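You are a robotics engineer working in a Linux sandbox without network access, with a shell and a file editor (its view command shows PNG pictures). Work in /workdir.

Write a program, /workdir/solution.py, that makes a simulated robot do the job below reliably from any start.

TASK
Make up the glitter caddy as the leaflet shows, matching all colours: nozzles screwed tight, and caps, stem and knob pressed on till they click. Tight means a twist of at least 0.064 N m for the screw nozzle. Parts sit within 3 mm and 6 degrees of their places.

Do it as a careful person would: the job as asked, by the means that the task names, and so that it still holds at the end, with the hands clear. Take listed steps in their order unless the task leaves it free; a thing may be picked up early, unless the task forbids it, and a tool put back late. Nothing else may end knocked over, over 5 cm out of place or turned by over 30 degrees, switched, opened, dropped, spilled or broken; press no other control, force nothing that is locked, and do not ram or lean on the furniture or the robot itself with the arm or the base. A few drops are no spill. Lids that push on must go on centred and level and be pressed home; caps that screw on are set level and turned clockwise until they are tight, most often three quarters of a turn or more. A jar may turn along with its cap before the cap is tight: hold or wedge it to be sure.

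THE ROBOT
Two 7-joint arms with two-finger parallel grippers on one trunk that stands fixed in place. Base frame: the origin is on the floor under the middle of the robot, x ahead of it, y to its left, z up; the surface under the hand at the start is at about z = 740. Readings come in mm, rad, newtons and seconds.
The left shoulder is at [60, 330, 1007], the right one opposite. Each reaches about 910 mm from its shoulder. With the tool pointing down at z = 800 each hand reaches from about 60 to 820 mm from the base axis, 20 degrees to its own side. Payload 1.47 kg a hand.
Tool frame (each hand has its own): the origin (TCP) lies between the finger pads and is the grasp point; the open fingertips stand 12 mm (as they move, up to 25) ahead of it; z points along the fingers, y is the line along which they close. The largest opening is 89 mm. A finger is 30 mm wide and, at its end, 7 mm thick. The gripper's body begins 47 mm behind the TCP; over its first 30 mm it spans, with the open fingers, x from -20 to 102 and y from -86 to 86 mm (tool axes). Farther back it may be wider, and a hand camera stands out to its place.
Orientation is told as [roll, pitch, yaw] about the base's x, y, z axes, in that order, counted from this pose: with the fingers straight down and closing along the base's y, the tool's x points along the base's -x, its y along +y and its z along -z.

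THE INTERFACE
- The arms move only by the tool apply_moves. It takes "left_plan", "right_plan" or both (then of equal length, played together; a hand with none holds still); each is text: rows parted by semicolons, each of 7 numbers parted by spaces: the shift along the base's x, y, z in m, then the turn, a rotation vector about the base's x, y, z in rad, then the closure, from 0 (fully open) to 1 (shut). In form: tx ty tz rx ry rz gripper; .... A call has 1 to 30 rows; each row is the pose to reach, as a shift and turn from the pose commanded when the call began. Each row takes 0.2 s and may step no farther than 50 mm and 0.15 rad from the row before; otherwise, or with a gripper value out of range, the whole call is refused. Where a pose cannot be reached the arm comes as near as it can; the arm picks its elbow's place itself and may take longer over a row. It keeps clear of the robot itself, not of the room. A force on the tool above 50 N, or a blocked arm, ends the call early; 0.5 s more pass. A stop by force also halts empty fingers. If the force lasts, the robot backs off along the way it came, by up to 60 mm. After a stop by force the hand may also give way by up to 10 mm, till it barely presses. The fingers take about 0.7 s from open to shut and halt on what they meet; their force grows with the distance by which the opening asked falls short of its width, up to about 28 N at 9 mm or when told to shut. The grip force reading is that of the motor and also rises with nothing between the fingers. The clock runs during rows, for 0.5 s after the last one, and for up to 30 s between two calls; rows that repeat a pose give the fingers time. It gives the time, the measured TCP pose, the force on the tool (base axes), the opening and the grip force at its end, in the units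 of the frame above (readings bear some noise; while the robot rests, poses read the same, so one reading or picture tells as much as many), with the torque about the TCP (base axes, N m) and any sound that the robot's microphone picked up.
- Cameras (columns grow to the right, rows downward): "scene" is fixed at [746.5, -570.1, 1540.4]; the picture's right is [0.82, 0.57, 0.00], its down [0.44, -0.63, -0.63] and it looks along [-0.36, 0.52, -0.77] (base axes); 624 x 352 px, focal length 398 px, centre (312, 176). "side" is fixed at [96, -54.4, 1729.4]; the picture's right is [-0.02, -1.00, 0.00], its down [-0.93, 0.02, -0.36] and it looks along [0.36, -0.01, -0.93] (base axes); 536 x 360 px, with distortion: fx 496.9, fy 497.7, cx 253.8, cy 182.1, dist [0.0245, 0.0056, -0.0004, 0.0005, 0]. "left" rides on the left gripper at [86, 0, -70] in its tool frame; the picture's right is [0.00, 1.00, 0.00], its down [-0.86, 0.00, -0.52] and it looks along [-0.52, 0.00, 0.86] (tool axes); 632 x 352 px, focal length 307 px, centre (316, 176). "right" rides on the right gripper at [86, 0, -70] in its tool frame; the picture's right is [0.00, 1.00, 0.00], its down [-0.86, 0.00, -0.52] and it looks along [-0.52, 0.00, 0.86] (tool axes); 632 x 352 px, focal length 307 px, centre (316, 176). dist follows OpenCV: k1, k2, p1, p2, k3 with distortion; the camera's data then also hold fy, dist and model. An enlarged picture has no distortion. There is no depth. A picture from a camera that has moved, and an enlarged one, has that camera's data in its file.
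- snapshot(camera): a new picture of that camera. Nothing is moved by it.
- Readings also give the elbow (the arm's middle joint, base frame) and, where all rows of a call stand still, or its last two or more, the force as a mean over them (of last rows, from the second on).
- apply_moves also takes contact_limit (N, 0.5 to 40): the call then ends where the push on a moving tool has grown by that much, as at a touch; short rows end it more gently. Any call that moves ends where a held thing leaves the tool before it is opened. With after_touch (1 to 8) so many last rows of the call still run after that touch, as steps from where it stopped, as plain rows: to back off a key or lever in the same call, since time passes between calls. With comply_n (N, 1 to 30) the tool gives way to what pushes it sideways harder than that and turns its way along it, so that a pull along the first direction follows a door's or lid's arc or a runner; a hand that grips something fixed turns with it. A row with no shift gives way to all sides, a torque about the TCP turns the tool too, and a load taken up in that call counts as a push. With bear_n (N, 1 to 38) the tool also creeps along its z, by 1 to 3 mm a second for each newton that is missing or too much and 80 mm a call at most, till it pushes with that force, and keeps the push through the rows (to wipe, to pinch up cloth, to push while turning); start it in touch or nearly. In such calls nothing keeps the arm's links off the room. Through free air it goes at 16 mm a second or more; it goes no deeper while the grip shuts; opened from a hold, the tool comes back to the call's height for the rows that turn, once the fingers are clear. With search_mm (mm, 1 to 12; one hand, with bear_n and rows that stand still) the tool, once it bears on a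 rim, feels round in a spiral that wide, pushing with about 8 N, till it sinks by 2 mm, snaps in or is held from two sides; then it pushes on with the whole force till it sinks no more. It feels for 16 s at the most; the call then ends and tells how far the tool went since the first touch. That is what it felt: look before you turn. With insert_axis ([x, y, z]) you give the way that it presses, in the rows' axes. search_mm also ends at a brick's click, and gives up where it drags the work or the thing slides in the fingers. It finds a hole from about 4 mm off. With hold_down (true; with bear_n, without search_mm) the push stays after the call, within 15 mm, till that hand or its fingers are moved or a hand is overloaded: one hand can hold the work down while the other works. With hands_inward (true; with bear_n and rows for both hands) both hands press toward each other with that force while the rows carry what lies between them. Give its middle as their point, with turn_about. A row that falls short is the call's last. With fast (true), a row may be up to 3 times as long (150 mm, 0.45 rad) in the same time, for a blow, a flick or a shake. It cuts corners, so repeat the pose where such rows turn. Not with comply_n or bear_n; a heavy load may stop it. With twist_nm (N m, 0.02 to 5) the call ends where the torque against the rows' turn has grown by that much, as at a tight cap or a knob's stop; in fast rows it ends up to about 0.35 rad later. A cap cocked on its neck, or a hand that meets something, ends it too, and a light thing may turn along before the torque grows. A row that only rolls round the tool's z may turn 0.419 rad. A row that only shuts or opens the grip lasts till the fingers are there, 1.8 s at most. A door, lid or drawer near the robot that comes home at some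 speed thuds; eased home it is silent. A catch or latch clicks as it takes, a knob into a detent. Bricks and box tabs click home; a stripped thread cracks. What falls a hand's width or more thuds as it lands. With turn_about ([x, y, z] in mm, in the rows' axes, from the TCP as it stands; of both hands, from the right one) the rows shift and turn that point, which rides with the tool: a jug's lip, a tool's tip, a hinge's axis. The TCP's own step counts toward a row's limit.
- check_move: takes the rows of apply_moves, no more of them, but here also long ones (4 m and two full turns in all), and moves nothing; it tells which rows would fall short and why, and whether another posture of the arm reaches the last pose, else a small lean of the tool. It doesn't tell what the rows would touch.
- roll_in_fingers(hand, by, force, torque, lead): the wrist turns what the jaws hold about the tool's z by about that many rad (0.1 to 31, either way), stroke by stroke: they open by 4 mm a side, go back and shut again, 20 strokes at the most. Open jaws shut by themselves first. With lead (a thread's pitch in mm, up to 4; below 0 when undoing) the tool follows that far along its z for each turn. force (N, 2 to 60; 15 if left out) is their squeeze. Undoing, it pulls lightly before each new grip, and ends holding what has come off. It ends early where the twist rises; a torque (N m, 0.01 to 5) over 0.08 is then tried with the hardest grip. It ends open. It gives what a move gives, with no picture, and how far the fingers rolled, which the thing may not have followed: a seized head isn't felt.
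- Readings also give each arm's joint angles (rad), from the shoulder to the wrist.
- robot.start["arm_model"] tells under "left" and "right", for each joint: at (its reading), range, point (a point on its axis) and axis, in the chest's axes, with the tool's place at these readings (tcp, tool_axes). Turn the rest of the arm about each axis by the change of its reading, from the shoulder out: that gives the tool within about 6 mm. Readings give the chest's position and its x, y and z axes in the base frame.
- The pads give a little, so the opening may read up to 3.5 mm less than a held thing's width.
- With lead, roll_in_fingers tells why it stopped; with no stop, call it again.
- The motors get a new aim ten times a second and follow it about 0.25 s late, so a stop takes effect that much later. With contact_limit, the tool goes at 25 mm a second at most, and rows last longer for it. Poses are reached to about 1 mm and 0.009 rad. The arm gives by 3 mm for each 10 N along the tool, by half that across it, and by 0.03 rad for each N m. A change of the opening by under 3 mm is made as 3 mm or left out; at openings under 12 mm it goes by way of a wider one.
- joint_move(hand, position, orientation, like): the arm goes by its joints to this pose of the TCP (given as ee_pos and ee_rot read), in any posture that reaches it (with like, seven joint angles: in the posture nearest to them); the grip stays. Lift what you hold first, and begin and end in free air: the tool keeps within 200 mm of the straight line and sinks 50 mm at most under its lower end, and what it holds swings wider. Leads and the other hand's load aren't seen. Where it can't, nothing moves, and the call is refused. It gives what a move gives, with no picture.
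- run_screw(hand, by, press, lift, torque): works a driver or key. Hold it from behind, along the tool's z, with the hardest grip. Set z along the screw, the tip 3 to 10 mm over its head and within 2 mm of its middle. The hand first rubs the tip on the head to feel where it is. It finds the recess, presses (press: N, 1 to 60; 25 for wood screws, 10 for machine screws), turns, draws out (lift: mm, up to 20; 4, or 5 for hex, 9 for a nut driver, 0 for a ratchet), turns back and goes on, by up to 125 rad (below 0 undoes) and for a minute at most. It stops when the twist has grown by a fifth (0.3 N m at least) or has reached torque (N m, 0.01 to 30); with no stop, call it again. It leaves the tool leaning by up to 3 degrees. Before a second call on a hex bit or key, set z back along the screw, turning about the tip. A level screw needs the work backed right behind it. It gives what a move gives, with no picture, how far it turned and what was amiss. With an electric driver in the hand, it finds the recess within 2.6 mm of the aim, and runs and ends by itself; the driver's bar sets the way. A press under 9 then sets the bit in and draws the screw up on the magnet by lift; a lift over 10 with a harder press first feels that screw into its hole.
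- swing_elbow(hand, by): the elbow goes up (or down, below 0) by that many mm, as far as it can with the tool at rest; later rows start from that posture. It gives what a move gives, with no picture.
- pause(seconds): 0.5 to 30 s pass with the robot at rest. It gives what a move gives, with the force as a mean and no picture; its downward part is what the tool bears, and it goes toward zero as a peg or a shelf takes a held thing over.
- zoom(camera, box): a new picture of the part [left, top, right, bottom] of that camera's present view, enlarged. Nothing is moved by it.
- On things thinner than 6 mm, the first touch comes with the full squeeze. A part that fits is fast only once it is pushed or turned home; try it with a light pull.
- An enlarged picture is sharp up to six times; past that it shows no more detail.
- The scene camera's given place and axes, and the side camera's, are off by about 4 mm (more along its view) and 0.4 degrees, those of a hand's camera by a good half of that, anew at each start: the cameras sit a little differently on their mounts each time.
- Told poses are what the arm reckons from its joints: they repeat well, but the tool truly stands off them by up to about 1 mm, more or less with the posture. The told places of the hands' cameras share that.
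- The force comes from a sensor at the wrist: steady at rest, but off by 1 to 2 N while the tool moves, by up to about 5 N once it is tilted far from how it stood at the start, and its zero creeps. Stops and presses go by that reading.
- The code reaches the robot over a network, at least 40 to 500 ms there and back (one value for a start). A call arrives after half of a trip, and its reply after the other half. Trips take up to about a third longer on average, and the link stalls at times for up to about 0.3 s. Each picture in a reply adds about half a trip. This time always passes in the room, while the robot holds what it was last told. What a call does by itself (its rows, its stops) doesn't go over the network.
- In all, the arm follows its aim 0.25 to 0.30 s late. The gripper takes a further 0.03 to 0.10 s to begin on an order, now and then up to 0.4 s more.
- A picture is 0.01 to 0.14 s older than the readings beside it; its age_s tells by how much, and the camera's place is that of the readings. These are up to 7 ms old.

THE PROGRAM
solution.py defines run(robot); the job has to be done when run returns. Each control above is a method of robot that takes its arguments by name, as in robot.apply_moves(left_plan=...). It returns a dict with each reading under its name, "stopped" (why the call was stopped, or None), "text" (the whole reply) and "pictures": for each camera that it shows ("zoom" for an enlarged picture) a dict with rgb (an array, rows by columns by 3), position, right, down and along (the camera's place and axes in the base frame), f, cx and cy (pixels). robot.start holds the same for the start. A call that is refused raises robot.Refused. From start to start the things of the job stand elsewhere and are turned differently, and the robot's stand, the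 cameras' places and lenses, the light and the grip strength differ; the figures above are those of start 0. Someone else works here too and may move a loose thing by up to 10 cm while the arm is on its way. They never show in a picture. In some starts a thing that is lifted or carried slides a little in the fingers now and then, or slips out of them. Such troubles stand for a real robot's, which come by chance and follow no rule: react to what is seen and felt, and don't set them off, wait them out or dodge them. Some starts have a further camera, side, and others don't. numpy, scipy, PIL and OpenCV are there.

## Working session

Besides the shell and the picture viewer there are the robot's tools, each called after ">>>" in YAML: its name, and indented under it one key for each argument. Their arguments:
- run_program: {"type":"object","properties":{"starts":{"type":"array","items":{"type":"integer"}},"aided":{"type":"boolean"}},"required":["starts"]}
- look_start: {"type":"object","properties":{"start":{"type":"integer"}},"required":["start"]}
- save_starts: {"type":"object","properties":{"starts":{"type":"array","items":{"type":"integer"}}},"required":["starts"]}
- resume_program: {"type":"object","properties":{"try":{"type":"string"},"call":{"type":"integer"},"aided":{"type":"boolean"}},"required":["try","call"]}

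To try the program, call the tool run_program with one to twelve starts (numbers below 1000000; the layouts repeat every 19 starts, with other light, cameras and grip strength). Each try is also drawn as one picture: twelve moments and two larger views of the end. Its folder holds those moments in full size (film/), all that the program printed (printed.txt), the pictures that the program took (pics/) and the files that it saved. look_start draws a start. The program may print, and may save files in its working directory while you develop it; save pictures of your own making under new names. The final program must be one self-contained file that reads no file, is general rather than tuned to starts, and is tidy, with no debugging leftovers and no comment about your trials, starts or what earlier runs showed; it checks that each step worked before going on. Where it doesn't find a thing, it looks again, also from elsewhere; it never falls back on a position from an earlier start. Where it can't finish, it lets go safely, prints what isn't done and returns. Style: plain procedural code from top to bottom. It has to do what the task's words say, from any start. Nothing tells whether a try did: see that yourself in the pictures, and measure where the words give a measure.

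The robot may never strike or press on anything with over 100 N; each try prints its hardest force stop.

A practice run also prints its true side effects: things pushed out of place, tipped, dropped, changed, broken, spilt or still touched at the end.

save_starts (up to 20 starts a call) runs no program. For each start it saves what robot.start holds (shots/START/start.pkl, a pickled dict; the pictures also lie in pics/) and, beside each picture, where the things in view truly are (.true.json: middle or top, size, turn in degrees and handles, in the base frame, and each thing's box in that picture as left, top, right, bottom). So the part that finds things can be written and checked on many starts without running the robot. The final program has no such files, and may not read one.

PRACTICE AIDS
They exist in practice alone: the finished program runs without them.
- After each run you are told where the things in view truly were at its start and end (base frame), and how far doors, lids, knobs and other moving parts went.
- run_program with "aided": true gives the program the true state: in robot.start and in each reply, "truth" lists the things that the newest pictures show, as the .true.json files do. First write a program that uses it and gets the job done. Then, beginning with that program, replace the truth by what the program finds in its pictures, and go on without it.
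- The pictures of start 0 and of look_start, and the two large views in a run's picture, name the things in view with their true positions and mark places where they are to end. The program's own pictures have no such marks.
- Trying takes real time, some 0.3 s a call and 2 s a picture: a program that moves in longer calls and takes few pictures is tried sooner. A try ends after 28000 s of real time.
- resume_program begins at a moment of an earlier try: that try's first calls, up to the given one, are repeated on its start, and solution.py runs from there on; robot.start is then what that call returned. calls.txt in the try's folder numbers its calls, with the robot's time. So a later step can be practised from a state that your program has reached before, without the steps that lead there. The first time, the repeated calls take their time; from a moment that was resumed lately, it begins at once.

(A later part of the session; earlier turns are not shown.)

```bash
cd /workdir && cat src/f_find.py src/g_fit.py; cat dev/trace.py dev/inhand.py dev/e16.py dev/e18.py dev/build.py
```

```text
# ---------------------------------------------------------------- making out the parts

def length_of(kind):
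    return SHAPES[kind][-1, 0]


def middle_of(thing):
    return thing['base'] + length_of(thing['kind']) / 2 * thing['axis']


def standing(thing):
    return thing['axis'][2] > .9


def ground(points):
    """The height of the mat, the table or the leaflet's face under some points."""
    foot, axes = W['board']
    face = foot[2] - (points - foot)[..., :2] @ axes[:2, 2] / axes[2, 2]
    face = np.where(np.abs((points - foot) @ axes[:, 0]) < BOARD_HALF, face - 4, 0)
    return np.where(on_mat(points), MAT_Z, np.clip(face, TABLE_Z, TABLE_Z + 35))


def direction(az, elevation):
    return heading(az) * np.cos(np.radians(elevation)) + UP * np.sin(np.radians(elevation))


def underside(kind, axis):
    """The line along a part's lowest side, counted from its middle."""
    shape = SHAPES[kind]
    outline = np.linspace(shape[:-1], shape[1:], 9).reshape(-1, 2)
    return (outline[:, :1] - shape[-1, 0] / 2) * axis + outline[:, 1:] * unit(axis * axis[2] - UP)


def resting(thing, middle, axis):
    """The same part, resting on the ground with this axis and with its middle above a point."""
    belly = underside(thing['kind'], axis)
    z = (ground(np.r_[middle[:2], 0] + belly) - belly[:, 2]).max()
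    return dict(thing, base=np.r_[middle[:2], z] - length_of(thing['kind']) / 2 * axis, axis=axis)


def under_pixel(view, thing, pixel, axis):
    """The same part, resting with its middle on a pixel's ray."""
    for _ in range(2):
        thing = resting(thing, at_height(view, pixel, middle_of(thing)[2]), axis)
    return thing


def postures(kind):
    """The axes with which a part may rest: standing, lying, tipped over onto its tip, or leaning."""
    return [UP] + [direction(az, elevation) for elevation in ELEVATIONS[kind] for az in range(0, 360, 15) if kind != 'knob']


def shrunk(view, factor):
    """A picture at a smaller scale."""
    rgb = cv2.resize(view['rgb'], None, fx=factor, fy=factor, interpolation=cv2.INTER_AREA)
    kept = {key: value for key, value in view.items() if key not in ('likeness', 'free')}
    return dict(kept, rgb=rgb, f=view['f'] * factor, centre=(view['centre'] + .5) * factor - .5)


def on_leaflet(view):
    """The pixels that show the leaflet's face or its stand."""
    foot, axes = W['board']
    rays, eye = ray(view, pixel_grid(view)) @ axes, (view['place'] - foot) @ axes
    face = eye + rays * eye[2] / np.maximum(-rays[..., 2:], 1e-3)
    below = (at_height(view, pixel_grid(view), TABLE_Z) - foot) @ axes
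    return np.any([(np.abs(at[..., 0]) < BOARD_HALF + 22) & (at[..., 1] > -3) & (at[..., 1] < BOARD_LENGTH)
                   for at in (face, below)], axis=0)


def caddy_pieces():
    """Convex bodies that hold the caddy and all that is in it."""
    rounds = [(W['caddy'][:2], DISC_R, FLOOR_Z)] + [(cup(colour)[:2], CUP_R, RIM_Z) for colour in CUPS]
    pieces = [np.vstack([circle(np.r_[xy, z], radius + 2) for z in (MAT_Z, top + 1)]) for xy, radius, top in rounds]
    for thing in W['fitted'].values():
        pieces += pieces_of(thing['kind'], thing['base'], thing['axis'], 3)
    return pieces


def free_pixels(view):
    """1 where a loose part may show in a picture, else 0."""
    if 'free' not in view:
        on_table = at_height(view, pixel_grid(view), TABLE_Z)[..., 0] > W['mat'][0] - MAT_HALF[0] - FRONT_GAP
        hidden = paint(view, caddy_pieces() + finger_pieces(view) + view['load']) > 0
        view['free'] = np.float32(on_table & ~hidden & ~on_leaflet(view))
    return view['free']


def closed(view, image, width):
    """A map with its gaps of up to some mm filled in."""
    size = 2 * int(width / 2 * view['f'] / (view['place'][2] - MAT_Z)) + 1
    return cv2.morphologyEx(image, cv2.MORPH_CLOSE, cv2.getStructuringElement(cv2.MORPH_ELLIPSE, (size, size)))


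def evidence(view, thing):
    """How much each pixel speaks for a part, up to 1: one layer for each of its zones."""
    maps, colour = likeness(view), thing['colour']
    key = colour, thing['kind'] == 'bottle'
    if key not in maps:
        own = np.maximum(maps[colour], .45 * maps['any'] - .15)
        if colour in ('red', 'pink'):
            own = np.max([own, .7 * maps['red'], .7 * maps['pink']], axis=0)
        if colour == 'white':
            own = np.maximum(own, -.35) - np.max([np.maximum(maps[other], 0) for other in HUES], axis=0)
        layers = [own]
        if thing['kind'] == 'bottle':            # glitter is speckled with white, and a label looks like wood
            own = closed(view, own, 1 if colour == 'white' else 5)
            body = own if colour == 'white' else np.maximum(own, .65 * maps['white'] + .15)
            layers = [np.maximum(own, body - .3), np.maximum(body, 0), np.minimum(body, 0), 1.3 * closed(view, maps['white'], 10)]
        maps[key] = np.dstack(layers)
    return maps[key] * free_pixels(view)[..., None]


def zones(view, thing, window):
    """Where a part shows in a window: a bottle as shoulder, body and neck, any other as a whole."""
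    pieces = pieces_of(thing['kind'], thing['base'], thing['axis'])
    whole = paint(view, pieces, window)
    if thing['kind'] != 'bottle':
        return whole[..., None]
    upper, neck = paint(view, [pieces[0][64:], pieces[1]], window), paint(view, pieces[1:], window)
    return np.dstack([upper - neck, whole - upper, (whole - upper) * (.25 if standing(thing) else 1), neck])


def window_of(view, point, reach):
    """The pixels within some mm of a point."""
    half = reach * view['f'] / max((point - view['place']) @ view['axes'][:, 2], 50)
    middle = np.clip(project(view, point), -3000, 3000)
    return tuple(np.r_[middle - half, middle + half].astype(int))


def cut(image, window):
    """A window of a picture, with zeros beyond its edges."""
    left, top, right, bottom = window
    part = cv2.warpAffine(image, np.float32([[1, 0, -left], [0, 1, -top]]), (right - left, bottom - top))
    return part.reshape(part.shape[:2] + image.shape[2:])


def silhouette(view, thing, window, grown=0.):
    return paint(view, pieces_of(thing['kind'], thing['base'], thing['axis'], grown), window)


def support(views, thing):
    """The area (mm2) that speaks for a part in some pictures, and its share of the area in sight."""
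    total = np.zeros(3)
    for view in views:
        window = window_of(view, middle_of(thing), length_of(thing['kind']) / 2 + 22)
        free = cut(free_pixels(view), window)
        if free.any():
            body, seen = zones(view, thing, window), cut(evidence(view, thing), window)
            around = silhouette(view, thing, window, 6) - silhouette(view, thing, window, 3)
            area = ((middle_of(thing) - view['place']) @ view['axes'][:, 2] / view['f']) ** 2
            whole = silhouette(view, thing, window)
            total += [((body * seen).sum() - (around * np.maximum(seen[..., 0], 0)).sum()) * area,
                      (whole * free).sum() * area, (whole * free).sum() / max(whole.sum(), 1)]
    return total[0] / max(total[2], 1), total[0] / max(total[1], 50)


def guesses(view, thing):
    """Poses of a part that fit the patches of its colour in a picture: standing and not, for each patch."""
    seen = evidence(view, thing)
    patches = cv2.morphologyEx(np.uint8(seen[..., 0] > .65), cv2.MORPH_CLOSE, np.ones((5, 5)))
    _, _, stats, centres = cv2.connectedComponentsWithStats(patches)
    found = []
    for pixel, area in zip(centres[1:], stats[1:, 4]):
        spot = at_height(view, pixel, MAT_Z + 10)
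        if area * (norm(spot - view['place']) / view['f']) ** 2 < 60 or not on_mat(spot, 190):
            continue
        reach, tries = length_of(thing['kind']) / 2 + 15, []
        small, large = window_of(view, spot, reach), window_of(view, spot, reach + 24)
        around = cut(seen, large)
        for axis in postures(thing['kind']):
            guess = under_pixel(view, dict(thing, base=spot, axis=axis), pixel, axis)
            _, score, _, at = cv2.minMaxLoc(cv2.matchTemplate(around, zones(view, guess, small), cv2.TM_CCORR))
            tries.append((score, guess, pixel + at + large[:2] - small[:2]))
        for _, guess, at in tries[:1] + sorted(tries[1:], key=lambda item: item[0])[-1:]:
            found.append(under_pixel(view, guess, at, guess['axis']))
    return found


def make_out(views, wanted):
    """The parts in some pictures. The best supported guess goes first and takes its pixels from the rest."""
    queue = [(np.inf, guess) for thing in wanted for view in views for guess in guesses(view, thing)]
    found = []
    while queue:
        queue.sort(key=lambda item: item[0])
        guess = queue.pop()[1]
        area, share = support(views, guess)
        if area < 70 or share < .25:
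            continue
        area /= 1 + sum(name_of(t) == name_of(guess) and norm(middle_of(t) - middle_of(guess)) < 20 for t in W['doubts'])
        if queue and area * share < queue[-1][0]:
            queue.append((area * share, guess))
            continue
        found.append(dict(guess, share=share))
        queue = [item for item in queue if name_of(item[1]) != name_of(guess) and not clash(item[1], guess)]
        for view in views:
            view['free'] = free_pixels(view) * (silhouette(view, guess, None, 2) == 0)
    return found


def name_of(thing):
    return f"{thing['colour']} {thing['kind']}"


def clash(one, other):
    return gap(*(balls_of(t['kind'], t['base'], t['axis']) for t in (one, other))) < -7


def find_block(views):
    """The middle of the top of the wooden block on the mat, or None."""
    plane = np.r_[W['mat'][:2], BLOCK_Z] + square(MAT_HALF[1], 2)
    total, count = np.zeros((2, *plane.shape[:2]))
    for view in views:
        pixels = project(view, plane)
        total += sample(likeness(view)['wood'] * free_pixels(view), pixels)
        count += sample(free_pixels(view), pixels)
    wood = np.where(on_mat(plane, -8), total / np.maximum(count, 1), -.3)
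    score = cv2.blur(wood, (25, 25)) - cv2.blur(wood, (35, 35))
    best = np.unravel_index(score.argmax(), score.shape)
    return plane[best] if score[best] > .35 else None
# ---------------------------------------------------------------- fitting a part's pose

def at_scale(view, point, pixels_per_mm):
    return shrunk(view, min(pixels_per_mm * norm(point - view['place']) / view['f'], 1))


def agreement(views, thing):
    """The area (mm2) that speaks for a part, summed over some pictures."""
    total = 0.
    for view in views:
        window = window_of(view, middle_of(thing), length_of(thing['kind']) / 2 + 12)
        area = (norm(middle_of(thing) - view['place']) / view['f']) ** 2
        total += (zones(view, thing, window) * cut(evidence(view, thing), window)).sum() * area
    return total


def climb(score, start, steps, halvings=3):
    """The best values near a start, found one at a time in ever smaller steps, and their score."""
    best, top = np.array(start, float), score(start)
    for scale in .5 ** np.arange(halvings + 1):
        for _ in range(12):
            tried = [(score(best + step), best + step) for step in scale * np.vstack([steps, -steps])]
            value, values = max(tried, key=lambda item: item[0])
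            if value <= top:
                break
            top, best = value, values
    return best, top


def by_colour(views, thing):
    """The resting pose near a guess that best covers the part's colour."""
    def posed(x):
        return resting(thing, x, UP if standing(thing) else direction(x[2], x[3]))

    def score(x):
        return agreement(views, posed(x))

    swivel = 170 / length_of(thing['kind'])
    steps = np.diag([1.6, 1.6, swivel, swivel])[:2 if standing(thing) else 4]
    fits = [climb(score, [*middle_of(thing)[:2], bearing(thing['axis']), elevation], steps)
            for elevation in ELEVATIONS[thing['kind']][:1 if standing(thing) else 2]]
    return posed(max(fits, key=lambda fit: fit[1])[0])


def by_rings(views, thing):
    """A standing part, shifted so that the rings round its top lie on edges in some pictures."""
    rings = [circle(thing['base'] + height * UP, radius) for height, radius in TOP_RINGS[thing['kind']]]
    points, tangents = np.vstack(rings), np.tile(np.cross(UP, circle(STILL, 1)), (len(rings), 1))
    hidden = [covered(view, []) for view in views]
    shifts = square(4, .4).reshape(-1, 3)
    shift = shifts[np.argmax(sum(sharpness(view, points, tangents, shifts, mask) for view, mask in zip(views, hidden)))]
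    for _ in range(2):
        edges = [edges_near(view, points + shift, tangents, .9 * view['f'] / norm(points[0] - view['place']), mask)
                 for view, mask in zip(views, hidden)]
        shift[:2] = least_squares(lambda x: np.concatenate([misfit(view, points + [*x, 0], found) for view, found in zip(views, edges)]),
                                  shift[:2], loss='cauchy').x
    return dict(thing, base=thing['base'] + shift)


def refit(views, thing):
    """A part's pose in some close pictures, or None if it is not about where it was."""
    centre = middle_of(thing)
    coarse, fine = ([at_scale(view, centre, scale) for view in views] for scale in (1.5, 3))
    near = [guess for view in coarse for guess in guesses(view, thing) if norm(middle_of(guess) - centre) < 25]
    best = {}
    for guess in sorted([thing] + near, key=lambda guess: agreement(coarse, guess)):
        best[standing(guess)] = guess
    found = max((by_colour(fine, guess) for guess in best.values()), key=lambda guess: agreement(fine, guess))
    if support(fine[-1:], found)[1] < .1 or support(fine, found)[1] < .18:
        return None
    return by_rings(views, found) if standing(found) and found['kind'] in TOP_RINGS else found
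import pickle, functools, traceback, time
np.set_printoptions(precision=1, suppress=True, linewidth=250)
_T = dict(calls=0, depth=0, out=open('trace.txt', 'w'), views=[], ctx=[])
def note(*a):
    _T['out'].write(f"{W['now']['time_s']:7.1f} #{_T['calls']:<4d} " + ' ' * _T['depth'] + ' '.join(map(str, a)) + '\n'); _T['out'].flush()
def _short(x):
    if isinstance(x, dict) and 'kind' in x:
        return f"<{name_of(x)} {middle_of(x)} az{bearing(x['axis']):.0f} el{np.degrees(np.arcsin(np.clip(x['axis'][2], -1, 1))):.0f}>"
    if isinstance(x, dict) or callable(x): return '.'
    if isinstance(x, np.ndarray) and x.shape == (3, 3): return 'R(%.0f,%.0f,%.0f)' % (*az_tilt(x), np.degrees(np.arcsin(x[2, 1])))
    if isinstance(x, (list, tuple)): return '(' + ','.join(map(_short, x[:5])) + ')'
    if isinstance(x, float): return '%.2f' % x
    return str(x)
def _near(P, d=16):
    return [(t['name'].split()[-1], t['centre'], t['yaw'], t['tilt']) for t in W['now'].get('truth') or [] if norm(np.array(t['centre']) - P) < d]
def _wrap(name, enter=True):
    f = globals()[name]
    @functools.wraps(f)
    def g(*a, **k):
        if enter: note(name, *map(_short, a))
        _T['depth'] += 1; _T['ctx'].append(name)
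        try: r = f(*a, **k)
        except (Trouble, Lost) as e:
            if not getattr(e, 'seen', 0): note('!!', name, e); e.seen = 1
            raise
        finally: _T['depth'] -= 1; _T['ctx'].pop()
        if r is not None or not enter: note('=', name, _short(r), _near(middle_of(r)) if isinstance(r, dict) and 'kind' in r else '')
        if name == 'check_caddy': note('  caddy', W['caddy'], _near(np.r_[W['caddy'][:2], 762]))
        if name == 'survey': note('  things', *map(_short, W['things']))
        return r
    globals()[name] = g
for _n in 'fit survey pick_up put_down set_on push_home press_on screw_tight free_hands calibrate check_caddy find_caddy'.split(): _wrap(_n)
for _n in 'inspect still_there stroke'.split(): _wrap(_n, False)
_call = call
def call(control, **k):
    _T['calls'] += 1
    r = _call(control, **k)
    if control == 'apply_moves':
        h = 'left' if 'left_plan' in k else 'right'; o = {a: b for a, b in k.items() if not a.endswith('_plan')}
        last = k[h + '_plan'].split(';')[-1].split()
        if o or r['stopped'] or r.get('heard') or 'push_home' in _T['ctx'] or not any(map(float, last[:6])):
            note('  .', h[0], ' '.join(f'{a[:5]}={_short(b)}' for a, b in o.items() if a != 'turn_about'), pose(h)[0], 'F', reading(h, 'contact_force'), 'Tz%.3f' % (reading(h, 'ft_torque') @ pose(h)[1][:, 2]), 'w', r[h + '_width'], 'STOP ' + r['stopped'][:90] if r['stopped'] else '', r.get('heard') or '')
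    elif r.get('heard') or r['stopped']: note('  .', control, r['stopped'], r.get('heard'))
    return r
_picture_of = picture_of
def picture_of(hand, point, zoom):
    v = _picture_of(hand, point, zoom)
    _T['views'].append(dict({a: b for a, b in v.items() if a != 'rgb'}, call=_T['calls'], ctx=tuple(_T['ctx']), truth=W['now'].get('truth'), point=point, held=W['held'][hand], state=pickle.dumps({k: W[k] for k in ('things', 'fitted', 'caddy', 'block', 'mat', 'board', 'tint') if k in W})))
    return v
_fit = fit
def fit(kind, colour):
    pickle.dump({k: v for k, v in W.items() if k not in ('robot', 'now')}, open(f"W_{_T['calls']:04d}_{colour}_{kind}.pkl", 'wb'))
    try: return _fit(kind, colour)
    finally: pickle.dump(_T['views'], open('views.pkl', 'wb'))
_run = run
def run(robot):
    try: _run(robot)
    except Exception: traceback.print_exc()
    pickle.dump(_T['views'], open('views.pkl', 'wb'))
    print('t', W['now']['time_s'], 'calls', _T['calls'], 'cpu %.0f' % time.process_time())
_travel = travel
def travel(hand, p, R, opening=None, settle=0):
    if W['held'][hand] and _T['ctx'][-1:] == ['set_on']: _peek(hand)
    _travel(hand, p, R, opening, settle)
    if W['held'][hand] and _T['ctx'][-1:] == ['set_on']: _peek(hand)
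def _peek(hand):
    p, R = pose(hand); h = W['held'][hand]; P = p + R @ middle_of(h)
    picture_of(hand, P, dict(bottle=1.5, stem=1.2).get(h['kind'], 3)); note('  held', P, _near(P))
def tr(P,d=25):
    return [(t['name'][:8],t['centre'],t['yaw'],t['tilt']) for t in W['now'].get('truth',[]) if norm(np.array(t['centre'][:2])-P[:2])<d]
def s2(h,tag):
    r=W['now']; print(tag,r['time_s'],pose(h)[0],'az%.1f'%az_tilt(pose(h)[1])[0],'F',reading(h,'contact_force'),'Tz%.3f'%(reading(h,'ft_torque')@pose(h)[1][:,2]),'w',r[h+'_width'],(r['stopped'] or '')[:70],r.get('heard'),flush=True)
def roll(angle,shift,opening):
    n=int(abs(angle)/.41)+1
    return [(shift,-UP*angle*k/n,opening) for k in range(1,n+1)]
def run(robot):
    resume(robot); h='left'; W['wall']=-690; W['opening'][h]=30
    N=np.array([539.2,-44.5,810.5]); p=N+27.5*UP; R=frame(outward(h,N)+142)
    nudge(h,UP*60); travel(h,p+UP*35,R,30,1); feel_down(h,p[2],3); home_in(h,p,R); set_fingers(h,0); s2(h,'grip')
    way=-UP-.35*heading(outward(h,p)); total=0
    for k in range(9):
        st=play(h,[(way*4.2,STILL,0)]+roll(4.9,way*4.2,0),twist_nm=.1 if total<33 else .06); s2(h,'turn')
        angle=np.radians((az_tilt(R)[0]-az_tilt(pose(h)[1])[0]+30)%360-30); total+=angle
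        if st: ease=STILL; back=p-pose(h)[0]
        else: ease=-way*4.2-1.5*UP; back=-way*4.2
        play(h,[(ease,STILL,0),(ease,STILL,29),(back,STILL,29)]+roll(-angle,back,29)+[(back,UP*angle,0)]); s2(h,'regrip %.2f'%total)
        xzoom(h,N,2,'x'); print('    ',tr(N))
        if st and total>33: break
    play(h,[(STILL,STILL,0)]*3,bear_n=11); s2(h,'bear')
    away=heading(outward(h,p))
    for k in range(7):
        n=4 if k==0 else 1
        play(h,[(.3*n*away,np.cross(UP,away)*np.radians(.8*n),0)]*3,bear_n=11,turn_about=[0,0,768-height(h)]); s2(h,'wedge')
        if -reading(h,'contact_force')@away>7: break
    for k in range(10):
        play(h,[(STILL,pose(h)[1][:,2]*.04,0)]*4,bear_n=11); s2(h,'tw')
        if k%2: xzoom(h,N,2,'x'); print('    ',tr(N))
    for k in range(14):
        play(h,[(STILL,-pose(h)[1][:,2]*.05,0)]*4,bear_n=11); s2(h,'undo')
        if k%2: xzoom(h,N,2,'x'); print('    ',tr(N))
def tr(P,d=25):
    T=[t for t in W['now'].get('truth',[]) if norm(np.array(t['centre'][:2])-P[:2])<d]
    C=[(t['centre'][:2],t['yaw']) for t in W['now'].get('truth',[]) if 'caddy' in t['name']]
    return ('rel %.0f'%wrap(T[1]['yaw']-T[0]['yaw']),T[0]['yaw'],T[0]['tilt'],T[0]['centre'],C) if len(T)==2 else T
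def s2(h,tag):
    r=W['now']; print(tag,r['time_s'],pose(h)[0],'az%.1f'%az_tilt(pose(h)[1])[0],'F',reading(h,'contact_force'),'T',np.round(1000*reading(h,'ft_torque')@pose(h)[1]),'w',r[h+'_width'],(r['stopped'] or '')[:40],r.get('heard') or '',end=' ',flush=True)
def run(robot):
    resume(robot); h='left'; W['wall']=-690; W['opening'][h]=0
    N=np.array([539.2,-44.5,810.5]); p=N+27.5*UP; B=13
    def look(): xzoom(h,N,1,'x'); print(tr(N))
    inward=unit(np.array([491.3,-16.7,810.5])-N); out=heading(outward(h,p))
    def lean(shift):
        w=np.cross(UP,shift)/70
        play(h,[(shift*k/2,w*k/2*.8,0) for k in (1,2,2)],bear_n=B); s2(h,'lean'); look()
    def wedge(force):
        for k in range(6):
            e=(reading(h,'contact_force')+force*inward)*[1,1,0]
            if norm(e)<1.8: break
            lean(unit(e)*min(norm(e)*.3,1.6))
    lean(4.5*inward-1.5*out)
    wedge(8)
    for k in range(9):
        z=pose(h)[1][:,2]
        play(h,[(STILL,z*.04*j,0) for j in (1,2,3)],bear_n=B); s2(h,'tw'); look()
        if -reading(h,'contact_force')@inward<5.5: wedge(8)
import glob,sys
parts=[open(f).read().strip('\n') for f in sorted(glob.glob('/workdir/src/*.py'))+sys.argv[1:]]
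open('/workdir/solution.py','w').write('\n\n\n'.join(parts)+'\n')
```

```bash
cd /workdir && ls runs | tail -12 && grep -E "^ *[0-9.]+ #[0-9]+ +(fit |survey|calibrate)" runs/025_start60/trace.txt | cut -c1-80 | head -40; grep -n "fell short" -B6 runs/025_start61/trace.txt | cut -c1-230 | head -50
```

```text
024_start49
024_start51
024_start53
024_start55
024_start56
025_start60
025_start61
025_start62
025_start63
026_start0
027_start0
028_start0
    5.4 #1    calibrate right
   31.6 #18   calibrate left
   62.2 #37   survey
   93.5 #60   fit bottle green
  154.5 #88   fit bottle yellow
  203.0 #118  fit bottle red
  298.8 #172  fit bottle white
  349.8 #204  fit bottle purple
  400.8 #236  fit bottle blue
  478.3 #279  fit nozzle green
  685.2 #394  fit nozzle yellow
 1064.6 #615  fit nozzle red
 1248.4 #723  fit nozzle white
 1493.8 #859  fit nozzle purple
 1708.5 #979  fit nozzle blue
 1986.1 #1136 fit cap green
 2061.7 #1183 fit cap yellow
 2168.6 #1248 fit cap red
 2275.3 #1313 fit cap white
 2347.9 #1362 fit cap purple
 2429.1 #1413 fit cap blue
 2570.9 #1497 fit stem wood
 2612.5 #1527 fit knob pink
375- 1294.1 #831   free_hands
376- 1304.9 #840   = inspect <white nozzle [385.5 160.3 755.7] az4 el-1> []
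377- 1304.9 #840   check_caddy right
378- 1313.5 #845    find_caddy right
379- 1317.8 #849     caddy [442.8 -58.1 334.9] [('caddy', [443.0, -58.0, 762.0], -90.0, 0)]
380- 1317.8 #849   pick_up right <white nozzle [385.5 160.3 755.8] az4 el0> [386.7 160.4 775.6] R(184,47,0)
381: 1327.1 #853    !! pick_up the arm fell short
--
404- 1408.5 #915   check_caddy right
405- 1416.9 #920    find_caddy right
406- 1421.2 #924    find_caddy right
407- 1429.3 #929    find_caddy right
408- 1437.3 #934     caddy [442.9 -58.1 334.9] [('caddy', [443.0, -58.0, 762.0], -90.0, 0)]
409- 1437.3 #934   pick_up right <white nozzle [385.9 160.5 755.8] az3 el0> [387.1 160.6 775.6] R(183,47,0)
410: 1446.3 #938    !! pick_up the arm fell short
```

```bash
cd /workdir && cat dev/lib.py dev/t21.py dev/t22.py dev/xx.py; sed -n '/fit cap green/,/fit cap yellow/p' runs/025_start60/trace.txt | cut -c1-200
```

```text
import glob,sys,pickle,json,numpy as np
sys.path.insert(0,'/workdir'); from mont import mont
np.set_printoptions(precision=2,suppress=True,linewidth=220)
for f in sorted(glob.glob('/workdir/src/*.py')): exec(compile(open(f).read(),f,'exec'))
def start_of(s): return pickle.load(open(f'/workdir/shots/{s}/start.pkl','rb'))
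def truth_of(s):
    out={}
    for f in glob.glob(f'/workdir/shots/{s}/pics/*.true.json'):
        for t in json.load(open(f))['things']: out[(t['name'],tuple(t['centre']))]=t
    return list(out.values())
class Fake:
    Refused=RuntimeError
    def __init__(s,st): s.start=st
def data(s):
    f=sorted(glob.glob(f'/workdir/runs/*_start{s}/log.pkl'))[-1]; D=pickle.load(open(f,'rb')); begin(Fake(D['start'])); W['mat']=D['mat']; W['wall']=D['mat'][1]-681; W['board']=D['board']; [v.setdefault('load',[]) for v in D['log']]; return D
SETS=[19,20,21,22,23,24,25,26,27,28,29,31,33,34,35,36,37]
KIND={'glitter bottle':'bottle','screw nozzle':'nozzle','nozzle cap':'cap'}
def prepared(s):
    D=data(s); M=pickle.load(open('/workdir/dev/mounts.pkl','rb'))
    for h in HANDS:
        V=[v for v in D['log'] if v['name']=='cal' and v['hand']==h]
        if len(V)>1: hues(V[1])
    for h in HANDS:
        V=[v for v in D['log'] if v['name']=='cal' and v['hand']==h]
        if (s,h) not in M and len(V)>0:
            V=V+[v for v in D['log'][4:5] if v['hand']==h]; M[s,h]=solve_mount([(v,*fit_caddy(v)) for v in V])[0]
    D['log']=[corrected(v,M.get((s,v['hand']),np.zeros(7))) for v in D['log']]
    W['caddy']=fit_caddy([v for v in D['log'] if v['name']=='cal'][0])[0]
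    return D
def outline(im,v,t,col=(0,255,0),k=1):
    vv=dict(v,f=v['f']*k,centre=(v['centre']+.5)*k-.5,rgb=im)
    m=(silhouette(vv,t,None)>.5).astype(np.uint8); c,_=cv2.findContours(m,cv2.RETR_EXTERNAL,cv2.CHAIN_APPROX_NONE); cv2.drawContours(im,c,-1,col,1)
    u=project(vv,middle_of(t))
    if abs(u).max()<3000: cv2.putText(im,t['colour'][:2]+t['kind'][0].upper(),(int(u[0]+12*k),int(u[1]-12*k)),0,.45,(255,0,0),1)
CSETS=[38,39,40,44,45,49,51,53,55,56]
def close(s):
    D=pickle.load(open(sorted(glob.glob(f'/workdir/runs/*_start{s}/close.pkl'))[-1],'rb')); begin(Fake(D['start'])); W.update(D['W']); return D
def true_of(v,t,d=14):
    nm={'bottle':'glitter bottle','nozzle':'screw nozzle','cap':'nozzle cap'}.get(t['kind'],t['kind'])
    c=[x for x in v['truth'] if nm in x['name'] and norm(middle_of(t)-x['centre'])<d]
    return c[0] if c else None
def run_views(d):
    d=glob.glob(f'/workdir/runs/{d}')[0]
    V=pickle.load(open(d+'/views.pkl','rb'))
    F=sorted(glob.glob(d+'/pics/*_zoom.png'),key=lambda f:int(f.split('/')[-1].split('_')[0]))
    for v,f in zip(V,F): v['dir']=d; v['file']=f
    if len(V)!=len(F): print('views',len(V),'files',len(F))
    return V
def with_rgb(v):
    return dict(v,rgb=cv2.imread(v['file'])[...,::-1].copy())
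def restore(v):
    f=sorted(glob.glob(v['dir']+'/W_*.pkl'))
    f=[g for g in f if int(g.split('W_')[-1][:4])<=v['call']][-1:] or f[:1]
    W.clear(); W.update(pickle.load(open(f[0],'rb'))); W.update(pickle.loads(v['state']))

def show(ims,cols,name='m',scale=1,labels=None):
    mont([i[...,::-1] for i in ims],cols,f'/tmp/{name}.png',scale,labels or ['']*len(ims))
from lib import *
import lib,time
for s in sys.argv[1:]:
  V=run_views(f'025_start{s}'); n=0; E=[]
  for v in V:
    if v['ctx'][-1]!='check_caddy' or (s=='60' and v['call']>1560): continue
    restore(v); v=with_rgb(v)
    T=[t for t in v['truth'] if 'caddy' in t['name']][0]; t=np.r_[T['centre'][:2],T['yaw']+60,0]
    t0=time.time(); c,e=fit_caddy(v); D=lib.DBG
    f=lambda x: wrap(x-t)
    E.append(np.r_[f(D[1]),f(D[2]),D[1]-D[2],D[3],D[4],time.time()-t0,len(W['fitted']),v['hand']=='left',v['call']])
  E=np.array(E); print(s,len(E)); print(' mean',E[:,:15].mean(0)); print(' std ',E[:,:15].std(0)); print(' max ',abs(E[:,:15]).max(0)); print(' min',E[:,12:14].min(0))
  for e in E:
    if abs(e[8:11]).max()>.8 or abs(e[6])>1: print('   ',e)
from lib import *
ims=[]
for s in (60,61,62,63):
  V=run_views(f'025_start{s}'); k=0
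  for v in V:
    if v['ctx'][-1]!='pick_up': continue
    restore(v); t=min(W['things'],key=lambda t:norm(middle_of(t)-v['point']))
    if t['colour']!='white' or t['kind']=='bottle' or k>=2: continue
    k+=1; v=with_rgb(v); im=v['rgb'].copy(); outline(im,v,t); ims.append(im)
    ims.append(np.dstack([((evidence(close_up(v,t),t)[...,0]+1)*127).clip(0,255).astype(np.uint8)]*3))
show(ims,4,scale=.7)
import pickle
np.set_printoptions(precision=2,suppress=True,linewidth=200)
LOG=[]
def resume(robot,mount=None):
    robot.start['arm_model']=ARMS; begin(robot)
def sh(h,tag=''):
    r=W['now']; print(tag,r['time_s'],r[h+'_ee_pos'],'F',r[h+'_contact_force'],'T',r[h+'_ft_torque'],'w',r[h+'_width'],'q',r[h+'_joint angles'],[l[:200] for l in r['text'].split('\n') if not l.startswith(('left_','right_','chest','time_s','left joints','right joints'))],flush=True)
def xzoom(h,P,k,name):
    p,R=pose(h); d=R.T@(np.array(P)-p)-LENS; z=d@SIGHT; u=316+307.3*d[1]/z; v=176+307.3*(d@[-.856,0,-.517])/z; w,hh=316/k,176/k
    u=np.clip(u,w,632-w); v=np.clip(v,hh,352-hh)
    r=call('zoom',camera=h,box=[float(u-w),float(v-hh),float(u+w),float(v+hh)]); c=r['pictures']['zoom']; c.update(name=name,hand=h,tool=pose(h),width=W['now'][h+'_width'],truth=r.get('truth')); LOG.append(c); dump(); return c
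def dump(): pickle.dump(LOG,open('log.pkl','wb'))
 1986.1 #1136 fit cap green
 1998.1 #1142  = inspect <green cap [355.3 -18.  753.6] az-86 el-0> [('cap', [355.0, -18.0, 753.0], 5.0, 90)]
 1998.1 #1142  check_caddy right
 2006.6 #1147    caddy [496.9  82.  331.7] [('caddy', [498.0, 82.0, 762.0], -88.0, 0)]
 2006.6 #1147  pick_up right <green cap [355.3 -18.  753.5] az-86 el0> [355.8 -25.1 774.4] R(94,54,-0)
 2017.5 #1153   = still_there True 
 2022.6 #1156     . r conta=3.00 [355.8 -25.  774.1] F [1.3 1.2 0.2] Tz-0.020 w 25.2  
 2023.7 #1157     . r  [355.9 -25.  774.1] F [1.3 1.2 0.3] Tz-0.028 w 14.0  
 2025.1 #1158  set_on right
 2025.1 #1159     held [355.3 -18.3 778.3] [('cap', [355.0, -19.0, 778.0], 2.0, 91)]
 2033.6 #1165     held [449.8  52.3 865.5] [('cap', [451.0, 52.0, 866.0], 147.0, 1)]
 2040.1 #1168     . r conta=3.00 [430.1  57.2 842.8] F [2.  0.9 0. ] Tz0.009 w 14.0 STOP stopped in row 16 (right hand): the force on the tool changed by as much as was asked; the 
 2041.3 #1169    . r  [430.1  57.2 842.8] F [ 2.1  1.  -0.3] Tz0.010 w 25.2  
 2042.8 #1170  press_on cap green
 2042.8 #1170   check_caddy right
 2045.8 #1172     caddy [497.3  82.1 331.8] [('caddy', [498.0, 82.0, 762.0], -88.0, 0)]
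 2055.0 #1176     . r conta=3.00 [450.5  54.3 870.7] F [-0.1  0.2  1.4] Tz-0.020 w 0.0 STOP stopped in row 17 (right hand): the force on the tool changed by as much as was asked; the 
 2055.0 #1176   push_home right
 2055.9 #1177      . r  [450.2  53.6 870.6] F [-0.3  1.1  3.4] Tz-0.020 w 0.0  
 2056.8 #1178      . r  [450.4  53.9 870.3] F [-0.5  0.7  7.5] Tz-0.020 w 0.0  
 2057.8 #1179      . r  [450.6  53.7 870.1] F [-0.5  0.6 10.6] Tz-0.021 w 0.0  
 2058.7 #1180      . r  [450.1  53.8 869.9] F [ 0.2  0.6 12.9] Tz-0.021 w 0.0  
 2059.7 #1181      . r  [450.1  53.7 868.9] F [ 0.9  0.2 14.9] Tz-0.012 w 0.0  snap
 2060.6 #1182      . r  [450.2  53.4 869.7] F [-0.1  0.6  0.4] Tz-0.010 w 0.0  
 2060.6 #1182   = push_home True 
 2061.7 #1183 fit cap yellow
```

```bash
cd /workdir && ls runs/025_start61 | head -30; sed -n '848,856p' runs/025_start61/calls.txt | cut -c1-400; grep -n "fell short" -A8 runs/025_start61/trace.txt | cut -c1-230 | head -30; grep "!!" runs/025_start6*/trace.txt | cut -c1-150
```

```text
W_0058_green_bottle.pkl
W_0090_yellow_bottle.pkl
W_0117_red_bottle.pkl
W_0190_white_bottle.pkl
W_0219_purple_bottle.pkl
W_0253_blue_bottle.pkl
W_0283_green_nozzle.pkl
W_0407_yellow_nozzle.pkl
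W_0602_red_nozzle.pkl
W_0804_white_nozzle.pkl
calls.txt
film
film.png
pics
printed.txt
solution.py
trace.txt
views.pkl
848 1317.8 s apply_moves
849 1317.9 s zoom
850 1319.3 s apply_moves
851 1320.1 s apply_moves
852 1325.8 s joint_move
853 1327.1 s apply_moves
854 1328.3 s apply_moves
855 1329.2 s apply_moves
856 1332.2 s joint_move
381: 1327.1 #853    !! pick_up the arm fell short
382- 1327.1 #853   free_hands
383- 1340.1 #863   = inspect <white nozzle [385.7 160.5 755.8] az4 el0> []
384- 1340.1 #863   pick_up left <white nozzle [385.7 160.5 755.8] az4 el0> [378.2 159.9 772.6] R(4,0,0)
385- 1347.9 #868    = still_there False 
386- 1347.9 #868    !! pick_up the white nozzle has moved
387- 1347.9 #868   free_hands
388- 1358.7 #877   = inspect <white nozzle [385.9 160.3 755.7] az4 el-0> []
389- 1358.7 #877   pick_up left <white nozzle [385.9 160.3 755.8] az4 el0> [378.4 159.7 772.6] R(4,0,0)
--
410: 1446.3 #938    !! pick_up the arm fell short
411- 1446.3 #938   !! fit the white nozzle could not be fitted
412- 1446.3 #938  free_hands
runs/025_start60/trace.txt:  745.5 #430    !! set_on the yellow nozzle met nothing at its place
runs/025_start60/trace.txt:  838.1 #489    !! set_on the yellow nozzle met nothing at its place
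runs/025_start60/trace.txt: 1738.2 #997    !! pick_up the fingers missed the blue nozzle
runs/025_start60/trace.txt: 2458.8 #1432   !! pick_up the fingers missed the blue cap
runs/025_start60/trace.txt: 2658.4 #1556   !! check_caddy the caddy cannot be made out
runs/025_start60/trace.txt: 2701.5 #1584   !! check_caddy the caddy cannot be made out
runs/025_start60/trace.txt: 2743.0 #1612   !! check_caddy the caddy cannot be made out
runs/025_start60/trace.txt: 2785.0 #1640   !! check_caddy the caddy cannot be made out
runs/025_start60/trace.txt: 2829.3 #1668   !! check_caddy the caddy cannot be made out
runs/025_start60/trace.txt: 2870.9 #1696   !! check_caddy the caddy cannot be made out
runs/025_start60/trace.txt: 2913.8 #1724   !! check_caddy the caddy cannot be made out
runs/025_start60/trace.txt: 2956.8 #1752   !! check_caddy the caddy cannot be made out
runs/025_start60/trace.txt: 2956.8 #1752  !! fit the pink knob could not be fitted
runs/025_start61/trace.txt:  705.6 #460    !! check_caddy the caddy cannot be made out
runs/025_start61/trace.txt:  795.5 #519    !! screw_tight the yellow nozzle sits askew
runs/025_start61/trace.txt:  827.3 #538    !! screw_tight the yellow nozzle sits askew
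runs/025_start61/trace.txt: 1093.8 #704    !! screw_tight the red nozzle sits askew
runs/025_start61/trace.txt: 1112.9 #718    !! screw_tight the red nozzle sits askew
runs/025_start61/trace.txt: 1143.1 #738     !! check_caddy the caddy cannot be made out
runs/025_start61/trace.txt: 1276.7 #818    !! pick_up the white nozzle has moved
runs/025_start61/trace.txt: 1294.1 #831    !! pick_up the white nozzle has moved
runs/025_start61/trace.txt: 1327.1 #853    !! pick_up the arm fell short
runs/025_start61/trace.txt: 1347.9 #868    !! pick_up the white nozzle has moved
runs/025_start61/trace.txt: 1366.4 #882    !! pick_up the white nozzle has moved
runs/025_start61/trace.txt: 1381.2 #893    !! pick_up the white nozzle has moved
runs/025_start61/trace.txt: 1398.2 #906    !! pick_up the white nozzle has moved
runs/025_start61/trace.txt: 1446.3 #938    !! pick_up the arm fell short
runs/025_start61/trace.txt: 1446.3 #938   !! fit the white nozzle could not be fitted
runs/025_start62/trace.txt:  583.2 #359    !! screw_tight the green nozzle sits askew
runs/025_start62/trace.txt:  607.4 #375    !! screw_tight the green nozzle sits askew
runs/025_start62/trace.txt:  629.2 #391    !! screw_tight the green nozzle sits askew
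runs/025_start62/trace.txt: 1220.0 #753    !! pick_up the white nozzle has moved
runs/025_start62/trace.txt: 1238.0 #765    !! pick_up the white nozzle has moved
runs/025_start62/trace.txt: 1257.1 #778    !! pick_up the white nozzle has moved
runs/025_start62/trace.txt: 1276.9 #791    !! pick_up the white nozzle has moved
runs/025_start62/trace.txt: 1296.9 #805    !! pick_up the white nozzle has moved
runs/025_start62/trace.txt: 1315.2 #817    !! pick_up the white nozzle has moved
runs/025_start62/trace.txt: 1335.1 #831    !! pick_up the white nozzle has moved
runs/025_start62/trace.txt: 1352.7 #843    !! pick_up the white nozzle has moved
runs/025_start62/trace.txt: 1352.7 #843   !! fit the white nozzle could not be fitted
runs/025_start63/trace.txt:  652.6 #424    !! screw_tight the yellow nozzle sits askew
runs/025_start63/trace.txt:  689.2 #445    !! screw_tight the yellow nozzle sits askew
runs/025_start63/trace.txt: 1049.2 #672    !! pick_up the white nozzle has moved
runs/025_start63/trace.txt: 1063.6 #683    !! pick_up the white nozzle has moved
runs/025_start63/trace.txt: 1078.0 #694    !! pick_up the white nozzle has moved
runs/025_start63/trace.txt: 1093.5 #706    !! pick_up the white nozzle has moved
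runs/025_start63/trace.txt: 1108.3 #717    !! pick_up the white nozzle has moved
runs/025_start63/trace.txt: 1122.8 #728    !! pick_up the white nozzle has moved
runs/025_start63/trace.txt: 1137.0 #739    !! pick_up the white nozzle has moved
runs/025_start63/trace.txt: 1151.7 #750    !! pick_up the white nozzle has moved
runs/025_start63/trace.txt: 1151.7 #750   !! fit the white nozzle could not be fitted
```

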